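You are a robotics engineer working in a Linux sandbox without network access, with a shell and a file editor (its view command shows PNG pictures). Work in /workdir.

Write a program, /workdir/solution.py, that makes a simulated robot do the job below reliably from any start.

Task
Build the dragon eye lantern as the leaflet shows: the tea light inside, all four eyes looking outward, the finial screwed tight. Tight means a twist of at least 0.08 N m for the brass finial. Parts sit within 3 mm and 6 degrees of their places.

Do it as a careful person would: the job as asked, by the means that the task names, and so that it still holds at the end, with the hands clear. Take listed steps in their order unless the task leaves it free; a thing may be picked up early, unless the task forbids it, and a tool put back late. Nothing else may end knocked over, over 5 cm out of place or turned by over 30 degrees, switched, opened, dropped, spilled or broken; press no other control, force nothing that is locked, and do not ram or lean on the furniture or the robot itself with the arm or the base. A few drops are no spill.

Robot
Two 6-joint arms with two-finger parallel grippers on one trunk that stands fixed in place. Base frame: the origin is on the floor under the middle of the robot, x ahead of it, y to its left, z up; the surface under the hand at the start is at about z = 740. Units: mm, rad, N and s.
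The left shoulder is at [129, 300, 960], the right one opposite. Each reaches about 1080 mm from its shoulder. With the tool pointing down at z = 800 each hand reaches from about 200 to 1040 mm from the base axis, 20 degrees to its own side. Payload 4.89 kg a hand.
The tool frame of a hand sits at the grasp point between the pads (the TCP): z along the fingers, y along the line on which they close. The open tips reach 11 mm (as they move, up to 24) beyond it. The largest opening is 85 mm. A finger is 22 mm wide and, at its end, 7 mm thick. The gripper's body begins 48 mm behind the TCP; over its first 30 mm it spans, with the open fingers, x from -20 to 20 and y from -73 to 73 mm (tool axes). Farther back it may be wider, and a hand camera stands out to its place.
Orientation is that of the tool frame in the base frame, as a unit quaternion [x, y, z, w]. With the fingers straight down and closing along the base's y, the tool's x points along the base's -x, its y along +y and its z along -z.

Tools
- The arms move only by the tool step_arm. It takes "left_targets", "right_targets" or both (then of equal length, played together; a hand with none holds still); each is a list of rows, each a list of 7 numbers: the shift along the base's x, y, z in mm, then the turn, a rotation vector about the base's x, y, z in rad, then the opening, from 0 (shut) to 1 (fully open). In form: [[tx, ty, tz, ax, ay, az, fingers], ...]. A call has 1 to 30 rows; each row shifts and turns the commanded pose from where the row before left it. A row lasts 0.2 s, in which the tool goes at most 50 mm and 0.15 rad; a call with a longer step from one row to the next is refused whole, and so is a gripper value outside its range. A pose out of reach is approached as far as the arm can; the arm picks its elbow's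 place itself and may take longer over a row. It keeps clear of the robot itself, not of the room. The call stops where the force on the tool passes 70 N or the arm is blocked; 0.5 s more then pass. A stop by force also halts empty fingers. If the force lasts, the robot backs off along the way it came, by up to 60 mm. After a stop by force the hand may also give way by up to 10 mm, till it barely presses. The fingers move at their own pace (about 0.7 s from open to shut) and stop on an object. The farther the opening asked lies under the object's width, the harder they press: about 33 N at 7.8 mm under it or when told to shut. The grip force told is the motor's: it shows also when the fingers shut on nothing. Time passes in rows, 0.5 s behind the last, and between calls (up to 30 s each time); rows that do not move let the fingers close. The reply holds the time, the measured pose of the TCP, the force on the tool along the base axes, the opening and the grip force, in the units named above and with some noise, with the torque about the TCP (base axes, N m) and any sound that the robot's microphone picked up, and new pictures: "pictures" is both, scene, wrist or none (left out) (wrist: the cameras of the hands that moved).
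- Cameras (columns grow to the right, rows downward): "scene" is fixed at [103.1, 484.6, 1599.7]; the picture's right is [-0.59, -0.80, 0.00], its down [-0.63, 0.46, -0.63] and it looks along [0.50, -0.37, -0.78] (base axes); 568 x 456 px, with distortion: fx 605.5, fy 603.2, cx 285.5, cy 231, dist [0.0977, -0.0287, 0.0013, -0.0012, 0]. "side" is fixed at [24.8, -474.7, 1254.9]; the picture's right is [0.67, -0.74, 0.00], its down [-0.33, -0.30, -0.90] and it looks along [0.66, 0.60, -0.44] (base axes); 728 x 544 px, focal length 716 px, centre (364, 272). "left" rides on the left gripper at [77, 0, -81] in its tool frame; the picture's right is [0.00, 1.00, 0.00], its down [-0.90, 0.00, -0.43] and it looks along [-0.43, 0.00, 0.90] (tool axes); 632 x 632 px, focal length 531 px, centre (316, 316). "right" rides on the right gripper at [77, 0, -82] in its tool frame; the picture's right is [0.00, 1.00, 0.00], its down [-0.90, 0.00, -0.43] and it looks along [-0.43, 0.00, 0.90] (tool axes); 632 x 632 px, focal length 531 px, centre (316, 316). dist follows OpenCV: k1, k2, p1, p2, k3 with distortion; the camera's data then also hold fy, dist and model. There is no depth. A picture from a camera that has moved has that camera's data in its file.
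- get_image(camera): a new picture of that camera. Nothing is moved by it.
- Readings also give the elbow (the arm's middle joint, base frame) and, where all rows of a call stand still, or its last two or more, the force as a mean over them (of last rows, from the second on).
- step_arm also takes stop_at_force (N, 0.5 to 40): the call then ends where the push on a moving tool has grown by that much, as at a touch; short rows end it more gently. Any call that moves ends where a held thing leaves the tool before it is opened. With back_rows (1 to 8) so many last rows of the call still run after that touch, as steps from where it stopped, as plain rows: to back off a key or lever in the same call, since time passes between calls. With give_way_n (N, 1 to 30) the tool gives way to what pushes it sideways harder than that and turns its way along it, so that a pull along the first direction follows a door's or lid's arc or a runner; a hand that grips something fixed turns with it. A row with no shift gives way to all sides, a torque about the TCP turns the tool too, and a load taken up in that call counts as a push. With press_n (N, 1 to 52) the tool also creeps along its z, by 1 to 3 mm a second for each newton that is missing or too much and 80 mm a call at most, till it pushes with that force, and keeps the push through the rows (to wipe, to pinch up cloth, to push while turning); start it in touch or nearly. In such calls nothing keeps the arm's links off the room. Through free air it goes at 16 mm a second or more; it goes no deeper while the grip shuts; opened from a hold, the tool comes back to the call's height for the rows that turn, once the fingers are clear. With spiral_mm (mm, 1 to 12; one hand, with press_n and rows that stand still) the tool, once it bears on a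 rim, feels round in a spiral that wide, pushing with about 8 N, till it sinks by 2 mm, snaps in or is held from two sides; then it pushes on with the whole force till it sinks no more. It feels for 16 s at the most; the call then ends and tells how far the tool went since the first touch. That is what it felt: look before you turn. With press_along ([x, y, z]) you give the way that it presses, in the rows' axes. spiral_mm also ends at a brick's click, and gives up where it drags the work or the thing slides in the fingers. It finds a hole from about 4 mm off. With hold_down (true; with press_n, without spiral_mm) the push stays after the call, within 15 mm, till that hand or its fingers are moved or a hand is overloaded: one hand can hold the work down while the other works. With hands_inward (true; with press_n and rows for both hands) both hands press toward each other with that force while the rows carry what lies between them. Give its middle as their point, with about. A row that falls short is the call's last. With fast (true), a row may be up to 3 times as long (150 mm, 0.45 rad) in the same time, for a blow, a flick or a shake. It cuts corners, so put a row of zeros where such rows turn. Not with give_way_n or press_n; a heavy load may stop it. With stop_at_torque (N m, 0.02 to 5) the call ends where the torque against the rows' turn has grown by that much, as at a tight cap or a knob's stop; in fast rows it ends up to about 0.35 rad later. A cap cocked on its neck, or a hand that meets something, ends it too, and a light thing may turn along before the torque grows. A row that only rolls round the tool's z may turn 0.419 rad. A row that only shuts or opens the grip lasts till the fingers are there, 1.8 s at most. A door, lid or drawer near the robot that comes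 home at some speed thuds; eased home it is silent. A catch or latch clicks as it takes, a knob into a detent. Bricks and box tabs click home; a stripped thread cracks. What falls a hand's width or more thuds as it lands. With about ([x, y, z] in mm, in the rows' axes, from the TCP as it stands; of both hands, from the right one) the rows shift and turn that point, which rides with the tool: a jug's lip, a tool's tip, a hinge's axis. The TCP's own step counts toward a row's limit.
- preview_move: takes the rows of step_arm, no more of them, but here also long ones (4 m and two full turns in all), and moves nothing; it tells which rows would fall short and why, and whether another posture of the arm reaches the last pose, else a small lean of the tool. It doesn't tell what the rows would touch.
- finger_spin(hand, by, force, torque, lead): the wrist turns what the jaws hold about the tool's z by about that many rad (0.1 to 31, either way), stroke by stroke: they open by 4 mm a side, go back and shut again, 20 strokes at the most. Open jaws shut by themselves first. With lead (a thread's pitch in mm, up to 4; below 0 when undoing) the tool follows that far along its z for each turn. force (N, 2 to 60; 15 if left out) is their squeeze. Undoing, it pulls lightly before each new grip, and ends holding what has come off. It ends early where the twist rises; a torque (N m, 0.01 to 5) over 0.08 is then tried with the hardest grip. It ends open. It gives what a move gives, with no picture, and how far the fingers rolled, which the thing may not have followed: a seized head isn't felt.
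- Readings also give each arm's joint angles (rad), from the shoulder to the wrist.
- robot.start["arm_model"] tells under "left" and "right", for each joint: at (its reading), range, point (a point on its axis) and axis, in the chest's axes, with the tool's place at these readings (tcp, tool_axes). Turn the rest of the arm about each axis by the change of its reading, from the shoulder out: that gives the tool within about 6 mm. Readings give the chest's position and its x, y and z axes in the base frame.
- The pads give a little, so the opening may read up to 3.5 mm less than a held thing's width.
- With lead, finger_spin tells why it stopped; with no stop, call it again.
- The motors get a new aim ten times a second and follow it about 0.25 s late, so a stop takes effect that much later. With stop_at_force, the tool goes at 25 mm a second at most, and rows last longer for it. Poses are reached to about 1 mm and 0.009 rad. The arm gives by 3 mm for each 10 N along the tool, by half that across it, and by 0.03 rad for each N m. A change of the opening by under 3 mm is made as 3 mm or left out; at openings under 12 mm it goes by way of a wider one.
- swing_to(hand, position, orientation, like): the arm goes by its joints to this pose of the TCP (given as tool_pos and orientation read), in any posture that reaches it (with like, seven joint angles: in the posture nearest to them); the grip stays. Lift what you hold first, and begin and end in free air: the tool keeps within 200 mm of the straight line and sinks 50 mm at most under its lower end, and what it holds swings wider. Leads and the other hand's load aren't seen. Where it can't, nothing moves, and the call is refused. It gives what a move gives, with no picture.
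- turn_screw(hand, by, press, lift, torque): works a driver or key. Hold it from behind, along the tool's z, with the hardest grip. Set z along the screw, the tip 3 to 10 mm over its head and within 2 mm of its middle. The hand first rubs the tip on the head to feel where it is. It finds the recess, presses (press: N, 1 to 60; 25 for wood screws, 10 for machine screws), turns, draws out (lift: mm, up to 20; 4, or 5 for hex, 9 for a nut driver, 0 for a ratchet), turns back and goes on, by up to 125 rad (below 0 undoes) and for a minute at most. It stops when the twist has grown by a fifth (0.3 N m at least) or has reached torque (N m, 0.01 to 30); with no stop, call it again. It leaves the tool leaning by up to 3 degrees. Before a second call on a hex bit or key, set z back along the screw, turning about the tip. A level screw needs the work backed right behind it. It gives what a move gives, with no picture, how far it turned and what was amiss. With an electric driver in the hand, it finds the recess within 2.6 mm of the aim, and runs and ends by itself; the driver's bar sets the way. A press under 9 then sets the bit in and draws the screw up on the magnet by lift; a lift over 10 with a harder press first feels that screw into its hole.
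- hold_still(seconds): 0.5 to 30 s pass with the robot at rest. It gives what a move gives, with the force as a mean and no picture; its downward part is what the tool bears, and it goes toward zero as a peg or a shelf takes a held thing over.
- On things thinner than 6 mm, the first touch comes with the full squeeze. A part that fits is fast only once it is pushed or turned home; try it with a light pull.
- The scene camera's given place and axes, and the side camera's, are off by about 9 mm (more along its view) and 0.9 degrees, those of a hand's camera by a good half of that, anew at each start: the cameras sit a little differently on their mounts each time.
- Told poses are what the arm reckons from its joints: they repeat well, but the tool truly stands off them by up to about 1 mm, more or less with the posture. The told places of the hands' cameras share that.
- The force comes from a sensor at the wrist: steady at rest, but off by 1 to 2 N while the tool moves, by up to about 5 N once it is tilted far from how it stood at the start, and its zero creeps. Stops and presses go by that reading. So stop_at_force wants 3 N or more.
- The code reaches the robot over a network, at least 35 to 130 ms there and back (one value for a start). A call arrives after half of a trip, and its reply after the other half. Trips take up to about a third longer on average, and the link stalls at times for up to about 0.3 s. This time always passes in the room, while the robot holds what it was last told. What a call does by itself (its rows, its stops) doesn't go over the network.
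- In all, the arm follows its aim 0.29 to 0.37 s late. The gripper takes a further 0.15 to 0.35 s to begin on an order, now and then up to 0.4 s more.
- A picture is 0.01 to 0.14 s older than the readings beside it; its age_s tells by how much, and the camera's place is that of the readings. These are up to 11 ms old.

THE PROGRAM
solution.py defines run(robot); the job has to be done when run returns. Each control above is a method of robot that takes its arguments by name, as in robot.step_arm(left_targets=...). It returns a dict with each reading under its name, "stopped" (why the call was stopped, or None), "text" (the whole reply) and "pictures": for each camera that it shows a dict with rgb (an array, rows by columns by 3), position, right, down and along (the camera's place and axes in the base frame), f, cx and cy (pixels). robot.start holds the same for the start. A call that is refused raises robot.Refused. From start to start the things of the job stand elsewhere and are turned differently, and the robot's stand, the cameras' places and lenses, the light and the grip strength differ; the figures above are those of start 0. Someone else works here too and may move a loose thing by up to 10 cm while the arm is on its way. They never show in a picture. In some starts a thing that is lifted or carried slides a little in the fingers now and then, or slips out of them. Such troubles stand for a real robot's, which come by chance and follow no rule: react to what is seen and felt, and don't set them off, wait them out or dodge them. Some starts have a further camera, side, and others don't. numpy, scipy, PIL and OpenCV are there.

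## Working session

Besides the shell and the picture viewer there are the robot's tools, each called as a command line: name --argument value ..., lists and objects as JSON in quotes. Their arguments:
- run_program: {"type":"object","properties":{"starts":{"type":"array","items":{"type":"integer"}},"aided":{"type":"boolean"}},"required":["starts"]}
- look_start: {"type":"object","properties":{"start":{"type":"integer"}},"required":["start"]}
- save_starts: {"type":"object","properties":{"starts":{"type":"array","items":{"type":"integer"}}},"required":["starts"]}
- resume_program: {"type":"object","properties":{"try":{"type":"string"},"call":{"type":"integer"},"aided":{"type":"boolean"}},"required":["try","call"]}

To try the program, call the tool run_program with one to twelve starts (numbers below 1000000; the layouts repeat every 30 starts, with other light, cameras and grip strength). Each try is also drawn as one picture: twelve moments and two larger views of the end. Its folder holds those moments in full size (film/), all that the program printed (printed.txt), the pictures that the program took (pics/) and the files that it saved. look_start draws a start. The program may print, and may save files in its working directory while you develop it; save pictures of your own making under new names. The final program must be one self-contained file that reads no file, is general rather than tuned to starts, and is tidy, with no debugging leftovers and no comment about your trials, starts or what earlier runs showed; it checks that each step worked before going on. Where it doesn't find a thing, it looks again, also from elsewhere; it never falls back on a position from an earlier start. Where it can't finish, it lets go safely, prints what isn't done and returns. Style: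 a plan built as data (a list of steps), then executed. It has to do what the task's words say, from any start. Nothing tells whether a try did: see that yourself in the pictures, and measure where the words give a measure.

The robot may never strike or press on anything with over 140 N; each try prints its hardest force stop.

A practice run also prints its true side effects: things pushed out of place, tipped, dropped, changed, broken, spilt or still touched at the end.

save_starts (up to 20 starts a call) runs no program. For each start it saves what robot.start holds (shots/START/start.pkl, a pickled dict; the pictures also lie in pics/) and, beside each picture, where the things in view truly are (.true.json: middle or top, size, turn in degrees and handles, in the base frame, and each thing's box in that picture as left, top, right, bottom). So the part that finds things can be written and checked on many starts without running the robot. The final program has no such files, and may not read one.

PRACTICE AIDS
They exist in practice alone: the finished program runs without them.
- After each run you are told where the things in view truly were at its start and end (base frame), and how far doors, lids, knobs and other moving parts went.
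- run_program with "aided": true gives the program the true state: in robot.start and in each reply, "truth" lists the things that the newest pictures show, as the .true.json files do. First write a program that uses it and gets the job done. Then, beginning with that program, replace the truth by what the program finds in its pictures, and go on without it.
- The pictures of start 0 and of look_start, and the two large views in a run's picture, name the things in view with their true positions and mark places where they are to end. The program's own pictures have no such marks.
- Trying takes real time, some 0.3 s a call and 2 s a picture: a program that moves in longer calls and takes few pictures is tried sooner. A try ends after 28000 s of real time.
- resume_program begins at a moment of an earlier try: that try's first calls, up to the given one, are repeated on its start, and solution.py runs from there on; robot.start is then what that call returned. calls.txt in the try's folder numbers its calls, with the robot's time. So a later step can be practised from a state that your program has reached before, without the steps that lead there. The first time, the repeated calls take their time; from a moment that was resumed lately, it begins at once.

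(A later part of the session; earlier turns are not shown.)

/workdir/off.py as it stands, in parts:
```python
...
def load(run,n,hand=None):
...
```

```bash
cd /workdir && sed -n 1,270p src/f_job.py
```

```text
# ---------------------------------------------------------------- the job


@dataclass
class Step:
    """Fits parts of one kind. Each meets the lantern at mouth above its seat, where the guides, if any, take it in.

    It is in when it meets force within play of its seat. peek is how far the hand stands aside to see past the part.
    """
    part: Kind
    seats: list
    mouth: float
    force: float
    play: float
    guide: Kind = None
    peek: float = 0.0
    screwed: bool = False

    def way_in(self, lift):
        """Heights above the seat, each with its pace: slowly into the mouth, and onto the seat or down to lift."""
        if self.screwed:
            return [(-3, 1.0)]
        inside = max(self.mouth - 5, lift)
        return [(inside, 1.2), (min(inside, lift + 4), 8), (lift or -5 - self.force / 2, 1.2)]


EAVES = FLOOR + POST_LENGTH
PLAN = [
    Step(LIGHT, [shift(z=FLOOR)], mouth=SILL - FLOOR, force=5, play=2),
    Step(POST, [turn @ shift(PITCH, PITCH, FLOOR) for turn in SQUARE], mouth=SILL - FLOOR, force=10, play=5),
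    Step(PANE, [turn @ shift(0, -PITCH, SILL) for turn in SQUARE], mouth=EAVES - SILL, force=7, play=11, guide=POST),
    Step(ROOF, [shift(z=EAVES - SKIRT)], mouth=SKIRT, force=7, play=3, guide=POST, peek=34),
    Step(FINIAL, [shift(z=EAVES - SKIRT + NECK)], mouth=STUD - NECK, force=3, play=1.5, guide=ROOF, screwed=True),
]
RETURNS = [Step(POST, POST_SLOTS, mouth=SLOT_DEPTH, force=5, play=5),
           Step(PANE, PANE_SLOTS, mouth=SLOT_DEPTH, force=5, play=6)]
TIGHT = 0.08
SCREWED_HOME = 2.2
PATIENCE = 8

OVERHEAD = TABLE + EAVES + 16
PARKED = pointing_down((350, -480, 1100), 0)
STATIONS = [pointing_down((x, y, 1080), 0)
            for x, y in ((450, 400), (680, 400), (680, 130), (640, -110), (450, -130), (450, 130))]
VANTAGES = [(0, 0), (1.2, 0.44), (-1.2, 0.44), (1.2, 0), (-1.2, 0), (0, 0.44),
            (-0.6, -0.2), (0.6, -0.2), (0, -0.4), (-1.0, -0.4)]
DITHERS = [(0, 0), (0, 0), (0.8, 0.8), (-0.8, -0.8), (0.8, -0.8), (-0.8, 0.8)]


def off_table(tool, *openings):
    """A grip's pose, drawn back so far that the hand clears the table at each of these openings."""
    sunk = TABLE + 0.8 - min(lowest(hand_shape(round(opening)), tool) for opening in openings)
    return tool @ shift(z=-max(sunk, 0) / max(-tool[2, 2], 0.3))


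def cheapest(options):
    return min(options, key=lambda option: option[0], default=(np.inf,))


class Builder:
    def __init__(self, robot):
        self.hand, self.bench = Hand(robot, "left"), Bench()
        self.leaflet, self.base = self.bench.add(LEAFLET), self.bench.add(BASE)
        for kind in PANE_HOLDER, POST_HOLDER, ROOF, LIGHT, FINIAL:
            self.bench.add(kind)
        self.load = self.held = self.width = self.source = None
        self.oriented, self.twist, self.misses = False, None, []

    # ------------------------------------------------------------ moving

    def holding(self):
        return max(self.width - 3.5, 2) < self.hand.opening < self.width + 3 and self.hand.pinch > 2

    def check(self, stopped):
        if self.load and not self.holding():
            raise Trouble(f"the {self.load.kind.name} slipped out of the fingers")
        if stopped:
            raise Trouble(f"the arm stopped: {stopped}")

    def go(self, *targets, pace=40.0):
        self.check(self.hand.move(*targets, pace=pace))

    def lower(self, target):
        """Goes down among the things, and stops at a touch."""
        self.go(at_height(target, self.hand.aim[2, 3]), pace=10)
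        self.check(self.hand.feel([(target, 4)], 6))

    def overhead(self, tool, extra=0.0):
        """The pose, raised till hand and load clear the tallest loose thing."""
        bottom = lowest(hand_shape(0), tool)
        if self.load:
            bottom = min(bottom, lowest(self.load.shape, tool @ self.held))
        return shift(z=max(OVERHEAD + extra - bottom, 0)) @ tool

    def room(self, tool):
        return self.bench.room(self.hand, tool, FULL_OPENING, self.load, self.held)

    def travel(self, target):
        """Goes up, across and down; where a straight crossing is not clear, higher or nearer to the robot."""
        enough = min(8, self.room(self.overhead(self.hand.aim)) - 2, max(self.room(self.overhead(target)) - 2, 0))
        for extra, back in itertools.product((0, 30, 60, 110), (0, 130)):
            route = [self.overhead(pose, extra) for pose in (self.hand.aim, target)]
            if back:
                route[1:1] = [shift(x=-np.clip(pose[0, 3] - 480, 0, back)) @ pose for pose in route]
            crossing = (pose for a, b in zip(route, route[1:]) for pose in self.hand.path(a, b, 30)[1:-1])
            if all(self.room(pose) > enough for pose in crossing):
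                return self.go(*route, target)
        raise Trouble("there is no free way for the arm")

    # ------------------------------------------------------------ looking

    def look(self):
        view = self.hand.look()
        if self.load:
            self.load.pose = view.tool @ self.held
        return view

    def look_from(self, poses, count):
        """Views from the first of the poses that the hand can take."""
        views = []
        for pose in map(self.overhead, poses):
            if len(views) < count and self.hand.reaches(pose) and self.room(pose) > 8 and self.hand.clears_robot(pose):
                self.travel(pose)
                views.append(self.look())
        if not views:
            raise Trouble("the camera cannot be brought into place")
        return views

    def look_round(self, point, distance, count):
        poses = [self.hand.aimed_at(point, yaw, distance + 60 * lean, lean) for yaw, lean in VANTAGES]
        return self.look_from(poses, count)

    def survey(self):
        return self.look_from([shift(x=-back) @ station for back in (0, 60) for station in STATIONS], len(STATIONS))

    def get_bearings(self):
        """Finds everything, and learns at the base how the camera sits on the hand."""
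        views = self.survey()
        self.base.lost = True
        for thing in self.leaflet, self.base:
            score, pose = self.bench.candidates(thing, views, PLACES)[0]
            thing.pose, thing.lost = pose, score < 0.6
        if self.base.lost:
            raise Trouble("the base is not in sight")
        close = self.look_round(apply(self.base.pose, (0, 0, 25)), 245, 5)
        fit = fit_camera(close, self.base.shape, self.base.pose)
        if len(close) < 3 or fit.edges < 0.72:
            self.hand.mount_error = np.eye(4)
            raise Trouble("the views of the base do not agree")
        self.base.pose = fit.pose
        self.bench.note_wall(views)
        self.leaflet.lost = True
        for thing in self.bench.things:
            if thing.lost:
                self.bench.spot(thing, views, PLACES)
        if self.leaflet.lost:
            self.bench.things.remove(self.leaflet)
        self.bench.note_clutter(views)
        self.oriented = True

    def find(self, thing):
        """Looks for a lost thing, first about its last place and then all over the table."""
        def is_near(point):
            with contextlib.suppress(Trouble):
                views = self.look_round(np.r_[point[:2], TABLE + 20], 350, 3)
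                if (self.bench.spot_seated(thing, views, berths, bar - 0.15)
                        or self.bench.spot(thing, views, AROUND + point * (1, 1, 0), bar, tumbled)):
                    self.bench.note_clutter(views)
            return not thing.lost

        thing.host = thing.seat = None
        berths = [(host, seat) for host, step in self.berths(thing.kind)
                  for seat in self.bench.vacant(host, step.seats)]
        tumbled, bar = bool(thing.kind.grips), 1.45 - 0.06 * thing.vain_searches
        if is_near(thing.middle):
            return
        tried = []
        for score, pose in self.bench.candidates(thing, self.survey(), PLACES, tumbled):
            point = apply(pose, thing.shape.middle)
            if score > 0.3 and point[0] > TABLE_FRONT and all(np.linalg.norm(point - other) > 60 for other in tried):
                if is_near(point):
                    return
                tried.append(point)
        thing.vain_searches += 1
        raise Trouble(f"the {thing.kind.name} is nowhere to be seen")

    def sight(self, view, *things):
        """Corrects the places of the things that a view shows; one that should show and does not is lost.

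        Where a thing was moved, the way that was planned for the hand may no longer be free.
        """
        for thing in things:
            believed = thing.middle
            fit = self.bench.fit(thing, [view])
            if fit.seen and not fit.good or thing.astray:
                thing.lost = True
                raise Trouble(f"the {thing.kind.name} is not where it should be")
            if not thing.host and np.linalg.norm(thing.middle - believed) > 6:
                raise Trouble(f"the {thing.kind.name} was moved")

    def sight_load(self, view):
        """Measures how the part sits in the fingers, where it may have slid or swung."""
        part, others = self.load, self.bench.others(self.load)
        pads = view.tool @ shift(z=tip_reach(self.width) - 8)
        slides = sorted(np.arange(-3, 22, 1.5), key=abs)
        rolls = (0, 0.07, -0.07) if part.kind is ROOF else (0,)
        slack = 0.8, 0.5, 4, 0.008, 0.012, max(*rolls, 0.006)

        def moved(slide, swing=0.0, roll=0.0):
            return shift(z=-slide) @ pads @ pitch(swing) @ spin(roll) @ inverse(pads) @ view.tool @ self.held

        def foot_swing(slide):
            offset = view.foot_offset(moved(slide), others) if part.kind is PANE else 0
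            return offset * (inverse(pads) @ part.pose)[0, 0] / np.linalg.norm((part.pose - pads)[:3, 3])

        likely = sorted(((slide, foot_swing(slide)) for slide in slides), key=lambda guess: abs(guess[1]))
        for guesses in likely, [(slide, swing) for swing in (0, 0.05, -0.05, 0.1, -0.1, 0.2, -0.2) for slide in slides]:
            starts = [moved(*guess, roll) for roll in rolls for guess in guesses]
            fit = best_fit([view], part.shape, starts, slack, others, pads, enough=0.85)
            if fit.good and fit.telling > 0.45:
                break
        if not fit.good:
            raise Trouble(f"the {part.kind.name} does not sit right in the fingers")
        part.pose, self.held = fit.pose, inverse(view.tool) @ fit.pose

    # ------------------------------------------------------------ choosing

    def best_pick(self, part, pose, grip):
        """The cost, the like and the opening with which a part at this pose is best taken in this grip.

        Coming in a way that has just missed costs more.
        """
        options = []
        for like, margin in itertools.product(part.kind.likes, (8, 4)):
            ideal, opening = pose @ like @ grip.tool, min(grip.width + 2 * margin, FULL_OPENING)
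            tool = off_table(ideal, grip.width, opening)
            drawn_back = np.linalg.norm((tool - ideal)[:3, 3])
            if drawn_back < 14:
                strain = self.bench.strain(self.hand, tool, opening, part)
                failures = sum(np.linalg.norm((tool - miss)[:3, 2:] * (50, 1)) < 12 for miss in self.misses)
                options.append((strain + 12 / margin + drawn_back / 5 + 8 * failures, like, opening))
        return cheapest(options)

    def best_put(self, part, held, width, goals):
        """The cost, the goal's index, the like and the height above the goal at which a held part is best let go."""
        options = []
        for (index, goal), like in itertools.product(enumerate(goals), part.kind.likes):
            for lift in (0, 3, 30, 38) if part.kind is PANE else (0, 3):
                tool = shift(z=lift) @ goal @ like @ inverse(held)
                if lowest(hand_shape(round(width)), tool) > TABLE + 0.3:
                    strain = self.bench.strain(self.hand, tool, width + 8, part)
                    if np.isfinite(strain):
                        options.append((strain + min(lift, 5), index, like, lift))
                        break
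        return cheapest(options)

    def best_grip(self, part, pose, goals, fitting):
        """The cost and the grip with which a part is best brought from a pose to one of the goals."""
        best = np.inf, None
        for grip in sorted(part.kind.grips, key=lambda grip: grip.cost):
            if (grip.fits or not fitting) and grip.cost + 3 < best[0]:
                cost = grip.cost + self.best_pick(part, pose, grip)[0]
                if cost < best[0]:
                    cost += self.best_put(part, inverse(grip.tool), grip.width, goals)[0]
                    best = cheapest([best, (cost, grip)])
        return best

    def berths(self, kind):
```

```bash
cd /workdir && sed -n 270,540p src/f_job.py
```

```text
    def berths(self, kind):
        """The things that have seats for a kind of part, each with the step that puts it there."""
        holders = [(thing, step) for thing in self.bench.things for step in RETURNS
                   if thing.kind.carries is step.part is kind]
        return [(self.base, step) for step in PLAN if step.part is kind] + holders

    # ------------------------------------------------------------ handling

    def pick(self, part, grip):
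        _, like, opening = self.best_pick(part, part.pose, grip)

        def tool():
            return off_table(part.pose @ like @ grip.tool, grip.width, opening)

        def above():
            top = apply(part.pose, part.shape.points)[:, 2].max()
            return shift(z=top + 10 - lowest(hand_shape(round(opening)), tool())) @ tool()

        watched = [part.host, part] if part.host else [part]
        self.hand.grip = opening
        self.travel(self.overhead(above()))
        self.sight(self.look(), *watched)
        if self.hand.aim[2, 3] > above()[2, 3] + 25:
            self.lower(above())
            self.sight(self.look(), *watched)
        self.misses.append(tool())
        self.lower(tool())
        self.go(tool())
        self.hand.set_grip(grip.width - part.kind.squeeze)
        astray = (inverse(self.hand.pose) @ tool())[:3, 3] * (1, 0, 1)
        self.load, self.width, self.held = part, grip.width, shift(*astray) @ inverse(tool()) @ part.pose @ like
        self.source = [] if part.host else [part.pose]
        part.host = part.seat = None
        self.check(None)
        self.misses.clear()
        self.go(shift(z=20) @ self.hand.aim, pace=5)
        self.go(self.overhead(self.hand.aim))
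        view = self.look()
        self.sight_load(view)
        if part.kind is PANE and view.eye_votes(part.pose @ spin(np.pi)) > view.eye_votes(part.pose):
            self.held = self.held @ spin(np.pi)

    def put(self, host, step):
        """Lowers the load into a vacant seat of the host, and tells which."""
        part, seats = self.load, self.bench.vacant(host, step.seats)
        cost, *choice = self.best_put(part, self.held, self.width, [host.pose @ seat for seat in seats])
        if np.isinf(cost):
            raise Trouble(f"the {part.kind.name} cannot be fitted as it is held")
        index, like, lift = choice
        seat = seats[index]
        guides = [thing for thing in self.bench.riders(host)
                  if thing.kind is step.guide and np.linalg.norm((thing.seat - seat)[:2, 3]) < 65]
        lift = step.mouth - 3.5 if step.screwed else lift

        def tool(height, dither=(0, 0)):
            """The guides may lean, so that the way in lies beside the seat."""
            leans = [apply(g.pose - host.pose @ g.seat, g.shape.high * Z) * (1, 1, 0) for g in guides]
            aside = (np.mean(leans, 0) if leans else 0) + np.r_[dither, 0]
            offset = aside * np.clip(height / step.mouth, 0.5, 1) + height * Z
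            return shift(*offset) @ host.pose @ seat @ like @ inverse(self.held)

        def is_in():
            return -5 < self.hand.pose[2, 3] - tool(lift)[2, 3] < step.play

        def take_aim():
            view = self.look()
            self.sight_load(view)
            self.sight(view, host)
            for guide in guides:
                self.bench.fit(guide, [view])

        for attempt, dither in enumerate(DITHERS):
            self.travel(self.overhead(tool(step.mouth + 18)) @ shift(x=-step.peek))
            take_aim()
            self.lower(tool(step.mouth + 9))
            take_aim()
            entry = tool(step.mouth + 3, dither)
            self.check(self.hand.home_in(entry, (self.held @ inverse(like))[:3, 3]))
            legs = [(tool(height, dither) @ inverse(entry) @ self.hand.aim, pace) for height, pace in step.way_in(lift)]
            self.hand.feel(legs, step.force + attempt)
            self.check(None)
            if not is_in():
                self.sight_load(self.look())
            if is_in():
                return seat
            self.go(shift(z=step.mouth + 10 + tool(0)[2, 3] - self.hand.aim[2, 3]) @ self.hand.aim, pace=8)
        raise Trouble(f"the {part.kind.name} does not go in")

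    def release(self):
        part, self.load, self.held = self.load, None, None
        self.hand.set_grip(self.width + 8)
        self.go(shift(z=30) @ self.hand.aim, pace=8)
        self.go(self.overhead(shift(z=10) @ self.hand.aim))
        return part

    def set_down(self, goals):
        """Sets the load on the table at one of these poses."""
        part = self.load
        cost, *choice = self.best_put(part, self.held, self.width, goals)
        if np.isinf(cost):
            raise Trouble(f"there is no place to set the {part.kind.name} down")
        index, like, _ = choice
        goal = goals[index] @ like
        self.travel(self.overhead(goal @ inverse(self.held)))
        self.lower(shift(z=15) @ goal @ inverse(self.held))
        self.hand.feel([(shift(z=-6) @ goal @ inverse(self.held), 1.5)], 4)
        self.check(None)
        part.pose = goal
        self.release()

    def stage(self, part, goals):
        """Moves a part to where it can be fitted from, else stands it up, else to where it can be; tells if it did."""
        def more_upright(than):
            return [pose for pose in poses if lean_of(pose) < lean_of(than) - 0.4]

        spots = self.bench.free_spots(part)
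        poses = [shift(*spot) @ rest for rest in part.kind.rests(part.kind.tilts) for spot in spots]
        ready = (pose for pose in poses if np.isfinite(self.best_grip(part, pose, goals, True)[0]))
        roomy = (pose for pose in poses if np.isfinite(self.best_grip(part, pose, more_upright(pose), False)[0]))
        for pose in itertools.chain(ready, more_upright(part.pose), roomy):
            cost, grip = self.best_grip(part, part.pose, [pose], False)
            if np.isfinite(cost):
                self.pick(part, grip)
                self.set_down([pose])
                return True
        return False

    def on_stud(self, rise):
        """The tool's pose for holding the finial this far above its seat, with the wrist free to turn clockwise."""
        tool = pointing_down(apply(self.bench.first(ROOF).pose, (0, 0, NECK + rise + FINIAL.grips[0].tool[2, 3])), 0)
        return tool @ spin(-1 - self.hand.roll(tool))

    def finial_rise(self):
        """Looks down between the open fingers to see how far the finial stands above its seat."""
        finial = self.bench.first(FINIAL)
        self.hand.grip = FINIAL.grips[0].width + 12
        self.go(at_height(self.hand.aim, self.on_stud(26)[2, 3]))
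        self.sight(self.look(), self.base, self.bench.first(ROOF), finial)
        return finial.off_seat[2]

    def tighten(self):
        """Turns the finial on slowly, to well over the twist that is asked for; tells the greatest twist felt."""
        hand = self.hand
        self.go(self.on_stud(0), pace=3)
        hand.set_grip(0)
        hand.feel([(shift(z=-3) @ hand.aim, 1)], 15)
        zero, twists = hand.twist(0), [0.0]
        while len(twists) < 40 and twists[-1] < 2.1 * TIGHT:
            twists.append(hand.twist(0.022) - zero)
        hand.twist(-0.05)
        hand.feel([(shift(z=3) @ hand.aim, 1)], 15)
        hand.set_grip(FINIAL.grips[0].width + 12)
        return max(twists)

    def screw_down(self):
        """Spins the finial down its stud till it bears on the roof, and tightens it."""
        self.travel(self.on_stud(26))
        bears = False
        for _ in range(8):
            rise = self.finial_rise()
            if bears and rise < SCREWED_HOME:
                break
            self.go(self.on_stud(max(rise, 0)), pace=3)
            bears = self.hand.spin_on(12, 0.07)
        else:
            raise Trouble("the finial does not screw down")
        twist = self.tighten()
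        if self.finial_rise() > SCREWED_HOME or twist < 1.4 * TIGHT:
            raise Trouble("the finial does not get tight")
        self.twist = twist
        self.go(shift(z=100) @ self.hand.aim)

    def seat_load(self, host, step):
        seat = self.put(host, step)
        part = self.release()
        part.pose, part.host, part.seat = host.pose @ seat, host, seat
        if not step.screwed:
            self.hand.set_grip(FULL_OPENING)
            view = self.look()
            self.sight(view, host, part)
            for other in self.bench.riders(host):
                if other.kind is step.guide:
                    self.bench.fit(other, [view])

    def advance(self, step):
        """Makes one move towards the end of a step."""
        seats = self.bench.vacant(self.base, step.seats)
        if self.load and self.load.kind is not step.part:
            return self.put_away()
        if not seats:
            return self.screw_down()
        if self.load:
            return self.seat_load(self.base, step)
        goals = [self.base.pose @ seat for seat in seats]
        loose = [thing for thing in self.bench.things if thing.kind is step.part and thing.host is not self.base]
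        for part in sorted(loose, key=lambda thing: (thing.host is not None, thing.middle[0])):
            cost, grip = self.best_grip(part, part.pose, goals, True)
            if np.isfinite(cost):
                return self.pick(part, grip)
            if self.stage(part, goals):
                return None
        self.bench.note_clutter(self.survey())
        raise Trouble(f"the {step.part.name} cannot be taken where it lies")

    def put_away(self):
        """Puts the load into its holder, on a free spot of the table, or back where it was taken."""
        for host, step in self.berths(self.load.kind)[1:] if self.load else ():
            with contextlib.suppress(Trouble):
                return self.seat_load(host, step)
        if self.load:
            self.check(None)
            rests = self.load.kind.rests(UPRIGHT)
            goals = [shift(*spot) @ rest for spot in self.bench.free_spots(self.load) for rest in rests]
            cost = self.best_put(self.load, self.held, self.width, goals)[0]
            self.set_down(goals if np.isfinite(cost) else self.source)

    def recover(self):
        """A part that slipped is lost, and the hand goes up. It keeps its load for a search, but not the bulky roof."""
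        if self.load and not self.holding():
            self.load.pose, self.load.lost = self.hand.pose @ self.held, True
            self.load = self.held = None
            self.hand.set_grip(self.width + 8)
        self.hand.move(self.overhead(self.hand.aim), pace=10)
        if self.load is self.bench.first(ROOF) or not any(thing.lost for thing in self.bench.things):
            self.put_away()

    def give_up(self):
        """Lets go of the load in a proper place or, failing that, on whatever lies below."""
        for action in self.recover, self.put_away:
            with contextlib.suppress(Trouble):
                action()
        if self.load:
            self.hand.feel([(at_height(self.hand.aim, TABLE), 4)], 4)
            with contextlib.suppress(Trouble):
                self.release()

    def open_steps(self):
        return [step for step in PLAN if self.bench.vacant(self.base, step.seats) or step.screwed and not self.twist]

    def build(self):
        setbacks = collections.Counter()
        while max(setbacks.values(), default=0) < PATIENCE:
            try:
                if setbacks:
                    self.recover()
                if not self.oriented:
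                    self.get_bearings()
                for thing in self.bench.things:
                    if thing.lost:
                        self.find(thing)
                while self.open_steps():
                    self.advance(self.open_steps()[0])
                return print(f"The lantern is built; the finial took a twist of {self.twist:.2f} N m.")
            except Trouble as trouble:
                print(f"Trouble: {trouble}.")
                setbacks[len(self.bench.riders(self.base))] += 1
        self.give_up()
        print("Not done:", ", ".join(step.part.name for step in self.open_steps()))


def run(robot):
    Hand(robot, "right").move(PARKED)
    Builder(robot).build()
```

```bash
cd /workdir && cat runs/060_start123/log.txt | cut -c1-220 | head -150
```

```text
   preview True [ 450.  400. 1080.] rot [0. 0. 0.]
  look 0 call 4 t=5.4 at [ 450.01  400.19 1080.21] rot [-0.08 -0.03 -0.03]
  look 1 call 6 t=8.0 at [ 679.95  399.93 1079.95] rot [ 0.18 -0.06 -0.04]
  look 2 call 8 t=10.9 at [ 679.58  129.47 1080.26] rot [ 0.27 -0.22  0.04]
  look 3 call 10 t=13.7 at [ 639.89 -110.59 1080.21] rot [0.13 0.12 0.14]
  look 4 call 12 t=16.2 at [ 450.12 -130.63 1080.63] rot [0.12 0.11 0.12]
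  look 5 call 14 t=19.1 at [ 449.71  130.36 1080.44] rot [0.06 0.32 0.03]
    candidates leaflet ['1.75 [844. 121. 740.] 0', '1.70 [845. 121. 740.] 0', '0.96 [1018.  -40.  740.] 0', '0.80 [1014.  -23.  740.] 0']
    candidates base ['2.60 [598. 209. 740.] 0', '2.44 [595. 209. 740.] 0', '2.43 [596. 208. 740.] 0', '2.42 [597. 209. 740.] 0']
  look 6 call 16 t=37.0 at [568.89 209.15 904.69] rot [ 0.05 -0.02 -0.12]
  look 7 call 18 t=40.5 at [610.28 240.47 930.72] rot [-14.87  21.92  67.6 ]
  look 8 call 20 t=45.6 at [610.69 177.28 929.88] rot [ 14.96  21.97 -67.9 ]
  look 9 call 22 t=50.7 at [587.18 182.62 904.82] rot [-0.15  0.14 68.78]
  look 10 call 24 t=55.7 at [587.14 234.69 905.29] rot [ -0.27   0.16 -68.75]
    candidates leaflet ['2.22 [837. 118. 740.] 0', '2.20 [840. 117. 740.] 0', '2.10 [841. 119. 740.] 0', '0.89 [998. -46. 740.] 0']
    fit leaflet n1484 e0.71 t0.70 c0.76 [ 0.41 -0.2  -0.49] [ 0.    0.   -0.03]
    spot leaflet True n1484 e0.71 t0.70 c0.76 [838.67 112.62 740.1 ] rot [ -0.   -0.  -95.3]
    candidates pane holder ['1.98 [621. 358. 740.] 0', '1.98 [621. 358. 740.] 0', '1.98 [621. 357. 740.] 0', '1.98 [621. 357. 740.] 0']
    fit pane holder n597 e0.79 t0.79 c0.89 [ 0.48  0.1  -0.18] [ 0.    0.   -0.03]
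    fit pane n154 e0.93 t0.91 c0.84 [ 0.01  0.03 -0.09] [ 0.04 -0.11 -0.06]
    fit pane n272 e0.82 t0.78 c0.74 [0.14 0.08 0.27] [ 0.31 -0.44 -0.04]
    fit pane n236 e0.79 t0.75 c0.85 [ 0.04 -0.17  0.34] [ 0.18 -0.55 -0.08]
    fit pane n233 e0.79 t0.75 c0.84 [ 0.16 -0.24 -0.06] [ 0.17 -0.47  0.12]
    spot pane holder True n233 e0.79 t0.75 c0.84 [621.84 357.34 740.05] rot [ -0.    -0.   -93.35]
    candidates post holder ['3.49 [620.  13. 740.] 0', '3.47 [620.  13. 740.] 0', '3.46 [620.  14. 740.] 0', '3.42 [619.  13. 740.] 0']
    fit post holder n2800 e0.76 t0.69 c0.96 [-0.01 -0.    0.15] [ 0.  0. -0.]
    fit post n554 e0.77 t0.78 c0.93 [-0.03 -0.03 -0.16] [-0.17  0.06  0.19]
    fit post n559 e0.83 t0.72 c0.96 [-0.23 -0.19 -0.21] [-0.06  0.16 -0.4 ]
    fit post n561 e0.81 t0.72 c0.97 [-0.18 -0.19 -0.18] [-0.1   0.13  0.13]
    fit post n414 e0.76 t0.70 c0.97 [-0.18 -0.13 -0.12] [-0.16  0.28  0.24]
    spot post holder True n414 e0.76 t0.70 c0.97 [620.04  13.   739.82] rot [ 0.    0.   93.73]
    candidates roof ['2.41 [ 608. -148.  740.] 0', '2.41 [ 608. -148.  740.] 0', '2.41 [ 608. -148.  740.] 0', '2.41 [ 608. -148.  740.] 0']
    fit roof n626 e0.77 t0.78 c0.99 [-0.08  0.04  0.29] [0.   0.   0.03]
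    spot roof True n626 e0.77 t0.78 c0.99 [ 607.91 -148.29  739.89] rot [ 0.    0.   24.61]
    candidates tea light ['2.42 [775.  53. 740.] 0', '0.57 [375. 589. 740.] 0', '0.57 [ 371. -323.  740.] 0', '0.56 [ 371. -323.  740.] 0']
    fit tea light n205 e0.83 t0.85 c0.91 [ 0.04 -0.02 -0.12] [ 0.  0. -0.]
    spot tea light True n205 e0.83 t0.85 c0.91 [773.72  53.66 740.05] rot [0.   0.   7.75]
    candidates finial ['1.56 [684. 474. 740.] 0', '0.00 [ 334. -426.  740.] 0', '0.00 [334. 620. 740.] 0', '0.00 [ 432. -426.  740.] 0']
    fit finial n80 e0.91 t0.89 c0.88 [ 0.03  0.01 -0.05] [0. 0. 0.]
    spot finial True n80 e0.91 t0.89 c0.88 [684.12 474.1  740.02] rot [ 0.    0.   18.91]
mount [-0.92 -3.53 10.4 ] rot [-0.24 -0.38  0.14] wall 654
== call 24 t=55.7 cpu=90
PICK tea light [773.72  53.66 740.05] rot [0.   0.   7.75] grip [ 0.    0.   29.29] rot [0. 0. 0.]
  look 11 call 26 t=89.1 at [772.62  52.76 892.16] rot [ -0.04   0.02 -22.08]
    fit tea light n113 e0.90 t0.90 c0.97 [ 0.06  0.68 -0.04] [0. 0. 0.]
  look 12 call 29 t=95.2 at [773.45  54.16 814.28] rot [ -0.03  -0.01 -22.09]
    fit tea light n163 e0.87 t0.89 c0.99 [0.01 0.29 0.18] [0.   0.   0.05]
  grip 33.5 call 33 t=102.8 p=[773.4  53.8 769.5] F=[-0.1 -0.1 -0.5] M=[0. 0. 0.] w=37.2 gf=9.6 stop=None []
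  look 13 call 36 t=106.3 at [773.32  54.05 897.35] rot [ -0.04   0.02 -22.09]
    load n158 e0.86 t0.84 c0.67 [-0.13  0.06  0.27] [-0.14 -0.24 -0.  ] held [ 0.08  0.   29.04] rot [ 0.04 -0.28  0.  ]
== call 36 t=106.3 cpu=92
DROP tea light at 0.33 [713.42 104.54 868.26] rot [ -0.09  -0.27 -22.15]
  grip 48 call 38 t=110.9 p=[713.7 104.4 897.2] F=[ 0.   0.4 -0.5] M=[-0.07 -0.01 -0.01] w=48.5 gf=0.0 stop=None ['heard: thud']
  grip 33.5 call 40 t=113.8 p=[713.7 104.4 897.2] F=[ 0.1  0.4 -0.3] M=[-0.06  0.01 -0.01] w=33.7 gf=0.0 stop=None []
TROUBLE the tea light slipped out of the fingers n158 e0.86 t0.84 c0.67
  grip 46 call 42 t=116.6 p=[713.7 104.4 897.2] F=[-0.1  0.5 -0.4] M=[-0.07 -0.03 -0.02] w=46.4 gf=0.1 stop=None []
FIND tea light
  look 14 call 45 t=119.9 at [640.15 104.55 995.15] rot [-0.26  0.02 -0.09]
  look 15 call 47 t=123.4 at [ 724.79  135.91 1029.9 ] rot [-14.95  22.1   67.39]
  look 16 call 49 t=128.4 at [ 725.3    72.74 1030.01] rot [ 14.96  22.3  -67.36]
    seated tea light False None
    candidates tea light ['1.46 [720. 137. 740.] 0', '1.41 [720. 140. 740.] 0', '0.00 [570.   9. 740.] 0', '0.00 [609. 150. 740.] 0']
    candidates tea light ['2.87 [717. 127. 759.] 95', '2.14 [720. 149. 765.] 136', '2.08 [728. 142. 764.] 128', '2.08 [711. 140. 763.] 132']
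    fit tea light n197 e0.84 t0.86 c0.98 [-0.02 -0.01  0.07] [ 0.05 -0.01 -0.1 ]
    spot tea light True n197 e0.84 t0.86 c0.98 [716.83 126.58 759.8 ] rot [ 20.02 129.07 122.04]
== call 49 t=128.4 cpu=101
   preview True [537.28 520.   763.86] rot [  0.   -44.69   0.  ]
   preview True [537.71 516.71 763.86] rot [  5.85 -44.43  14.23]
   preview True [538.98 513.64 763.86] rot [ 11.69 -43.64  28.45]
   preview True [541.   511.   763.86] rot [ 17.53 -42.32  42.65]
   preview True [537.71 523.29 763.86] rot [ -5.85 -44.43 -14.23]
   preview True [535.19 523.97 761.73] rot [-76.84  10.12 147.59]
   preview False [534.67 520.   761.73] rot [-83.12   0.   159.66]
   preview True [539.16 509.16 761.73] rot [  63.64   26.36 -122.24]
PICK tea light [716.83 126.58 759.8 ] rot [ 20.02 129.07 122.04] grip [-12.72   0.    23.86] rot [  0.   -44.69   0.  ]
  look 17 call 59 t=145.1 at [722.87 150.53 893.31] rot [-27.86  46.34  77.35]
    fit tea light n74 e0.65 t0.63 c0.96 [0.53 0.92 0.09] [0.06 0.03 0.59]
  look 18 call 62 t=151.5 at [723.24 151.54 815.3 ] rot [-28.35  46.16  78.35]
    fit tea light n144 e0.67 t0.69 c0.95 [-0.09  0.31 -0.6 ] [ 3.42 -0.57 -0.3 ]
  grip 33.5 call 66 t=158.9 p=[723.  151.3 771. ] F=[ 1.2  1.6 -2.2] M=[-0.36  0.24 -0.12] w=37.2 gf=9.8 stop=None []
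  look 19 call 69 t=162.3 at [722.81 151.43 898.66] rot [-25.7   43.41  78.88]
    load n102 e0.50 t0.53 c0.95 [  0.14   0.44 -19.1 ] [-0.01  0.01 -0.04] held [-5.48 -2.77 38.4 ] rot [-0.04 44.7   0.01]
SET DOWN
   preview True [519.1  522.79 763.44] rot [ -0.04 -44.7    0.01]
   preview True [519.43 514.69 763.44] rot [  5.81 -44.44  14.24]
   preview True [521.84 506.96 763.44] rot [ 11.65 -43.66  28.46]
   preview True [526.18 500.12 763.44] rot [ 17.49 -42.35  42.66]
   preview True [520.87 530.69 763.44] rot [ -5.89 -44.43 -14.22]
  feel 6N to 778.4 call 77 t=177.7 p=[520.  509.1 786.8] F=[ 1.8  0.9 -2.1] M=[-0.1   0.06 -0.04] w=37.2 gf=10.2 stop=row 29 : the arm was blocked (forearm on something outside) ['the left forearm leant on something, up 
TROUBLE the arm stopped: stopped in row 29 (left hand): the arm was blocked (forearm on something outside); the commanded pose is now the measured one n102 e0.50 t0.53 c0.95
   preview True [439.1  102.79 763.44] rot [ -0.04 -44.7    0.01]
   preview True [439.43  94.69 763.44] rot [  5.81 -44.44  14.24]
   preview True [441.84  86.96 763.44] rot [ 11.65 -43.66  28.46]
   preview True [446.18  80.12 763.44] rot [ 17.49 -42.35  42.66]
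   preview True [452.13  74.63 763.44] rot [ 23.32 -40.48  56.82]
   preview True [464.69 130.57 763.44] rot [-29.2  -37.97 -70.92]
   preview True [456.96 128.16 763.44] rot [-23.4  -40.43 -56.8 ]
   preview True [450.12 123.82 763.44] rot [-17.57 -42.31 -42.64]
   preview True [444.63 117.87 763.44] rot [-11.74 -43.64 -28.44]
   preview True [440.87 110.69 763.44] rot [ -5.89 -44.43 -14.22]
   preview False [429.43 244.69 763.44] rot [  5.81 -44.44  14.24]
   preview True [431.84 236.96 763.44] rot [ 11.65 -43.66  28.46]
   preview True [436.18 230.12 763.44] rot [ 17.49 -42.35  42.66]
   preview True [442.13 224.63 763.44] rot [ 23.32 -40.48  56.82]
   preview True [449.31 220.87 763.44] rot [ 29.12 -38.03  70.94]
   preview True [462.79 280.9  763.44] rot [-34.97 -34.91 -84.98]
   preview True [454.69 280.57 763.44] rot [-29.2  -37.97 -70.92]
   preview True [446.96 278.16 763.44] rot [-23.4  -40.43 -56.8 ]
SET DOWN
  feel 6N to 778.4 call 99 t=193.1 p=[519.6 510.  788.9] F=[ 1.6  1.3 -2.4] M=[-0.14  0.02 -0.09] w=37.2 gf=10.6 stop=row 29 : the arm was blocked (forearm on something outside) ['the left forearm leant on something, up 
TROUBLE the arm stopped: stopped in row 29 (left hand): the arm was blocked (forearm on something outside); the commanded pose is now the measured one n102 e0.50 t0.53 c0.95
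SET DOWN
  feel 6N to 778.4 call 103 t=206.6 p=[520.2 511.4 788. ] F=[ 2.1  0.8 -2.3] M=[-0.08  0.08 -0.03] w=37.2 gf=10.1 stop=row 29 : the arm was blocked (forearm on something outside) ['the left forearm leant on something, up
TROUBLE the arm stopped: stopped in row 29 (left hand): the arm was blocked (forearm on something outside); the commanded pose is now the measured one n102 e0.50 t0.53 c0.95
SET DOWN
  feel 6N to 778.4 call 107 t=220.0 p=[519.6 509.6 788.9] F=[ 2.1  1.  -2.6] M=[-0.11  0.04 -0.05] w=37.2 gf=9.7 stop=row 29 : the arm was blocked (forearm on something outside) ['the left forearm leant on something, up 
TROUBLE the arm stopped: stopped in row 29 (left hand): the arm was blocked (forearm on something outside); the commanded pose is now the measured one n102 e0.50 t0.53 c0.95
SET DOWN
  feel 6N to 778.4 call 111 t=233.6 p=[519.6 510.3 787.5] F=[ 1.8  0.7 -2.2] M=[-0.08  0.07 -0.04] w=37.2 gf=10.1 stop=row 29 : the arm was blocked (forearm on something outside) ['the left forearm leant on something, up
TROUBLE the arm stopped: stopped in row 29 (left hand): the arm was blocked (forearm on something outside); the commanded pose is now the measured one n102 e0.50 t0.53 c0.95
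SET DOWN
  feel 6N to 778.4 call 115 t=247.1 p=[519.8 509.6 787.6] F=[ 2.1  0.7 -1.8] M=[-0.09  0.12 -0.03] w=37.2 gf=9.8 stop=row 29 : the arm was blocked (forearm on something outside) ['the left forearm leant on something, up 
TROUBLE the arm stopped: stopped in row 29 (left hand): the arm was blocked (forearm on something outside); the commanded pose is now the measured one n102 e0.50 t0.53 c0.95
SET DOWN
  feel 6N to 778.4 call 119 t=259.4 p=[518.9 519.8 790. ] F=[ 2.5  2.6 -2.3] M=[-0.23  0.09 -0.17] w=37.2 gf=9.6 stop=row 29 : the arm was blocked (forearm on something outside) ['the left forearm leant on something, up 
TROUBLE the arm stopped: stopped in row 29 (left hand): the arm was blocked (forearm on something outside); the commanded pose is now the measured one n102 e0.50 t0.53 c0.95
  MOVE off [  0.4  -11.4   -0.71] [-0.34  0.25  0.23] call 120 t=263.9 p=[519.3 508.4 892.4] F=[ 2.1  0.8 -1.8] M=[-0.1   0.11 -0.04] w=37.2 gf=10.1 stop=None ['the left forearm leant on something, up to 86 N', 'hardest 
SET DOWN
  feel 6N to 778.4 call 123 t=274.3 p=[519.6 509.1 787.7] F=[ 1.7  0.8 -1.6] M=[-0.1   0.1  -0.04] w=37.2 gf=10.4 stop=row 29 : the arm was blocked ['the left forearm leant on something, up to 100 N', 'hardest press of b
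TROUBLE the arm stopped: stopped in row 29 (left hand): the arm was blocked; the commanded pose is now the measured one n102 e0.50 t0.53 c0.95
SET DOWN
  feel 6N to 778.4 call 126 t=285.1 p=[519.5 509.6 787.9] F=[ 2.2  1.  -2.3] M=[-0.11  0.07 -0.07] w=37.2 gf=10.4 stop=row 29 : the arm was blocked ['the left forearm leant on something, up to 99 N', 'hardest press of ba
TROUBLE the arm stopped: stopped in row 29 (left hand): the arm was blocked; the commanded pose is now the measured one n102 e0.50 t0.53 c0.95
  feel 4N to 740.0 call 127 t=287.3 p=[521.5 496.5 782.6] F=[ 2.3  1.  -1.8] M=[-0.09  0.15 -0.04] w=37.2 gf=9.8 stop=row 5 : the arm was blocked (forearm on something outside) ['the left forearm leant on something, up t
  grip 46 call 128 t=288.7 p=[521.4 496.4 782.8] F=[ 2.   1.2 -1.5] M=[-0.12  0.13 -0.07] w=46.4 gf=0.0 stop=None ['hardest press of base, trunk or arm so far: 99 N']
JUDGE light 301.8/-0/0, post 158.7/26/0, post 140.1/26/0, post 137.8/26/0, post 151.5/26/0, pane 136.7/109/3, pane 116.0/109/3, pane 115.0/109/3, pane 134.2/109/3, roof 369.3/-43/0, inial 324.4/-0/0 cpu=106
```

```bash
cd /workdir && sed -n 75,80p runs/060_start123/calls.txt | cut -c1-900; grep -n "call 77 " runs/060_start123/log.txt | cut -c1-600; cat dev_hooks.py | head -150; python -c "
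import pickle
s=pickle.load(open('shots/0/start.pkl','rb'))
import pprint; pprint.pprint(s['arm_model']['left'])"
```

```text
75 168.9 s step_arm
76 170.0 s step_arm
77 177.7 s step_arm
78 180.9 s step_arm
79 181.0 s preview_move
80 181.1 s preview_move
89:  feel 6N to 778.4 call 77 t=177.7 p=[520.  509.1 786.8] F=[ 1.8  0.9 -2.1] M=[-0.1   0.06 -0.04] w=37.2 gf=10.2 stop=row 29 : the arm was blocked (forearm on something outside) ['the left forearm leant on something, up to 88 N', 'hardest press of base, trunk or arm so far: 87 N']


# ---- development hooks
import pickle,time as _time,traceback
np.set_printoptions(precision=2,suppress=True,linewidth=200)
_n=[0];_calls=[0];_B=[None];_log=open('log.txt','w')
def wrap(angle, period=2 * np.pi):
    return (angle + period / 2) % period - period / 2


def log(*a): print(*a,file=_log,flush=True)
def pp(T): return f'{T[:3,3]} rot {np.degrees(turn_of(T))}'
def _state(b):
    th=b.bench.things
    return dict(things=[(t.kind.name,t.pose.copy(),th.index(t.host) if t.host else None,t.seat,t.lost) for t in th],load=th.index(b.load) if b.load else None,held=b.held,width=b.width,err=b.hand.mount_error,grey=b.hand.grey,mount=b.hand.mount,aim=b.hand.aim,grip=b.hand.grip,clutter=b.bench.clutter.copy(),calls=_calls[0],wall=b.bench.wall)
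_read=Hand.read
def _dev_read(s,reply):
    s.reply=reply;s.force=np.array(reply[s.side+'_wrist_force']);return _read(s,reply)
Hand.read=_dev_read
class _Robot:
    def __init__(s,r): s._r=r;s.start=r.start;s.Refused=r.Refused
    def __getattr__(s,k):
        def f(**a):
            _calls[0]+=1;return getattr(s._r,k)(**a)
        return f
def _dev_look(self):
    rep=self.robot.get_image(camera=self.side);pic=rep['pictures'][self.side]
    v=View(self,pic);d=dict(pic);d['png']=cv2.imencode('.png',np.asarray(d.pop('rgb')))[1]
    d.update(w=self.opening,side=self.side,mount=self.mount,err=self.mount_error,grey=self.grey,truth=rep.get('truth'),state=_state(_B[0]))
    v.n=_n[0];pickle.dump(d,open(f'v_{_n[0]:03d}_.pkl','wb'));_n[0]+=1
    log(f'  look {v.n} call {_calls[0]} t={self.reply.get("time")} at {pp(v.tool@DOWN)}')
    return v
Hand.look=_dev_look
def _wrap(cls,name,before=None,after=None):
    f=getattr(cls,name)
    def g(s,*a,**k):
        x=before(s,*a,**k) if before else None
        r=f(s,*a,**k)
        if after: after(s,r,x,*a,**k)
        return r
    setattr(cls,name,g)
def _fs(f): return f'n{f.samples} e{f.edges:.2f} t{f.telling:.2f} c{f.colours:.2f}'+('' if f.good else ' BAD' if f.seen else ' unseen')
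_last=[None];_bf=best_fit
def best_fit(*a,**k):
    _last[0]=_bf(*a,**k);return _last[0]
def _d(a,b):
    s=step_between(a,b);return f'{s[:3]} {np.degrees(s[3:])}'
def st(h,tag=''):
    r=h.reply
    log(f"  {tag} call {_calls[0]} t={r.get('time')} p={h.pose[:3,3]} F={h.force} M={h.moment} w={h.opening} gf={r.get(h.side+'_gripper_force')} stop={r['stopped'] and r['stopped'].split('; the comm')[0].replace('stopped in ','').replace('(left hand)','').replace('the force on the tool changed by as much as was asked','touch')}",[l for l in r['text'].split('\n') if not l.startswith(('left','right','chest','time','stopped','stops'))])
_wrap(Bench,'fit',lambda s,t,v:t.host.pose@t.seat if t.host else t.pose.copy(),lambda s,r,x,t,v:log(f'    fit {t.kind.name} {_fs(r)} {_d(x,r.pose)}'))
_wrap(Bench,'candidates',None,lambda s,r,x,t,*a,**k:log(f'    candidates {t.kind.name}',[f'{c:.2f} {p[:3,3].round()} {np.degrees(lean_of(p)):.0f}' for c,p in r[:4]]))
_wrap(Bench,'spot',None,lambda s,r,x,t,*a,**k:log(f'    spot {t.kind.name} {r} {_fs(_last[0]) if _last[0] else None} {pp(t.pose)}'))
_wrap(Builder,'sight_load',lambda s,v:v.tool@s.held,lambda s,r,x,v:log(f'    load {_fs(_last[0])} {_d(x,s.load.pose)} held {pp(s.held@DOWN)}'))
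_wrap(Hand,'feel',lambda s,legs,f:legs[-1][0][2,3],lambda s,r,x,legs,f:st(s,f'feel {f}N to {x:.1f}') if r or legs[0][1]<4 else None)
_wrap(Hand,'set_grip',None,lambda s,r,x,w:st(s,f'grip {w}'))
_wrap(Hand,'move',None,lambda s,r,x,*t,**k:st(s,f'MOVE off {_d(t[-1],s.pose)}') if r or np.abs(step_between(t[-1],s.pose)[:3]).max()>2 else None)
_wrap(Builder,'pick',lambda s,p,g:log(f'PICK {p.kind.name} {pp(p.pose)} grip {pp(g.tool@DOWN)}'))
_wrap(Builder,'put',lambda s,*a:log('PUT'))
_wrap(Hand,'spin_on',None,lambda s,r,x,*a:st(s,'spin'))
_wrap(Hand,'twist',None,lambda s,r,x,a:print(f' tw {r:.3f}@{np.degrees(yaw_of(s.pose@DOWN)):.1f}',end='',file=_log))
_wrap(Bench,'spot_seated',None,lambda s,r,x,t,*a:log(f'    seated {t.kind.name} {r} {t.host and t.host.kind.name}'))
_wrap(Builder,'set_down',lambda s,*a:log('SET DOWN'))
_wrap(Builder,'find',lambda s,t:log('FIND',t.kind.name))
_wrap(Builder,'get_bearings',None,lambda s,r,x:log('mount',pp(s.hand.mount_error),'wall',s.bench.wall))
_wrap(Hand,'home_in',None,lambda s,r,x,t,p:log(f'    home {apply(s.pose,p)-apply(t,p)} {_d(t,s.pose)}'))
def _mark(s,*a):
    log(f'== call {_calls[0]} t={s.hand.reply.get("time")} cpu={_time.process_time():.0f}');pickle.dump(_state(s),open(f's_{_calls[0]:04d}.pkl','wb'))
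_wrap(Builder,'advance',_mark)
Trouble.__init__=lambda s,m:(Exception.__init__(s,m),log('TROUBLE',m,_fs(_last[0]) if _last[0] else ''))[0]
def restore(robot,path):
    S=pickle.load(open(path,'rb'));b=Builder.__new__(Builder);b.robot=_Robot(robot);_B[0]=b;_calls[0]=S['calls']
    h=b.hand=Hand.__new__(Hand);h.robot,h.side,h.sign=b.robot,'left',1;h.pose=S['aim'];h.reply={};h.cleared={};h.shoulder=np.array([60.,420,960])
    h.mount,h.mount_error,h.grey,h.aim,h.grip,h.settled=S['mount'],S['err'],S['grey'],S['aim'],S['grip'],3
    b.oriented=True;b.source=[];b.misses=[];b.twist=None;b.bench=Bench();K={k.name:k for k in globals().values() if isinstance(k,Kind)}
    th=b.bench.things=[Thing(K[n],p,None,seat) for n,p,_,seat,_ in S['things']]
    for t,(n,p,host,seat,lost) in zip(th,S['things']):
        t.host=None if host is None else th[host];t.lost=lost
        for step in PLAN+RETURNS:
            for s in step.seats:
                if seat is not None and t.kind is step.part and np.allclose(s,seat): t.seat=s
    b.bench.clutter=S['clutter'];b.bench.wall=S.get('wall',665);b.base=[t for t in th if t.kind is BASE][0];b.leaflet=th[0]
    b.load=None if S['load'] is None else th[S['load']];b.held,b.width=S['held'],S['width']
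    h.play([STILL]);return b
def run(robot):
    robot=_Robot(robot);Hand(robot,'right').move(PARKED);b=_B[0]=Builder(robot)
    try: b.build()
    except Exception: print(traceback.format_exc()[-200:]);log(traceback.format_exc())
    judge(robot)
def judge(robot):
    T=[]
    for cam in ('scene','side','left'):
        try: T+=robot.get_image(camera=cam).get('truth') or []
        except robot.Refused: pass
    T={(t['name'],*t['centre']):t for t in T}.values();B=[t for t in T if t['name']=='lantern base']
    if not B: return
    B=frame([*B[0]['centre'][:2],740],[0,0,np.radians(B[0]['yaw'])]);out=[]
    for name,k in (('electric tea light',0),('grooved post',1),('eye pane',2),('lantern roof',3),('brass finial',4)):
        for t in T:
            if t['name']==name:
                P=frame(t['centre'],[0,0,np.radians(t['yaw'])]);mid=PLAN[k].part.shape.middle
                d,a=min((np.linalg.norm(apply(B@s,mid)-P[:3,3]),np.degrees(wrap(yaw_of(inverse(B@s)@P),[1e-6,QUARTER,2*np.pi,QUARTER,1e-6][k]))) for s in PLAN[k].seats)
                out.append(f"{name[-5:].strip()} {d:.1f}/{a:.0f}/{t['tilt']}")
    log('JUDGE',', '.join(out),f'cpu={_time.process_time():.0f}')
_cr=Hand.clears_robot
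def _cr2(s,*p):
    n=_calls[0];ok=_cr(s,*p)
    if _calls[0]>n: log('   preview',ok,pp(p[-1]@DOWN))
    return ok
Hand.clears_robot=_cr2
{'at': [-0.52011, -0.11973, 0.0, 1.85755, 1.73817, 1.57115, -0.51941],
 'axis': [[0.0, 0.0, -1.0],
          [-0.4969, 0.8678, 0.0],
          [0.0, 0.0, 0.0],
          [-0.4969, 0.8678, 0.0],
          [0.4969, -0.8678, 0.0],
          [0.8678, 0.4969, 0.0004],
          [-0.0002, -0.0005, 1.0]],
 'point': [[60.0, 420.0, 0.0],
           [128.6, 300.2, 0.0],
           [128.6, 300.2, 0.0],
           [19.4, 388.7, 422.0],
           [354.9, 580.8, 356.8],
           [418.0, 470.6, 356.8],
           [504.8, 520.3, 256.8]],
 'range': [[-2.96706, 2.96706],
           [-1.65806, 1.95477],
           [0.0, 0.0],
           [0.03491, 2.86234],
           [-1.15192, 4.76475],
           [-2.96706, 2.96706],
           [-3.05433, 3.05433]],
 'slides': [False, False, False, False, False, False, False],
 'tcp': [504.8, 520.4, 114.8],
 'tool_axes': [[-1.0, -0.0007, -0.0002],
               [-0.0007, 1.0, 0.0005],
               [0.0002, 0.0005, -1.0]]}
```

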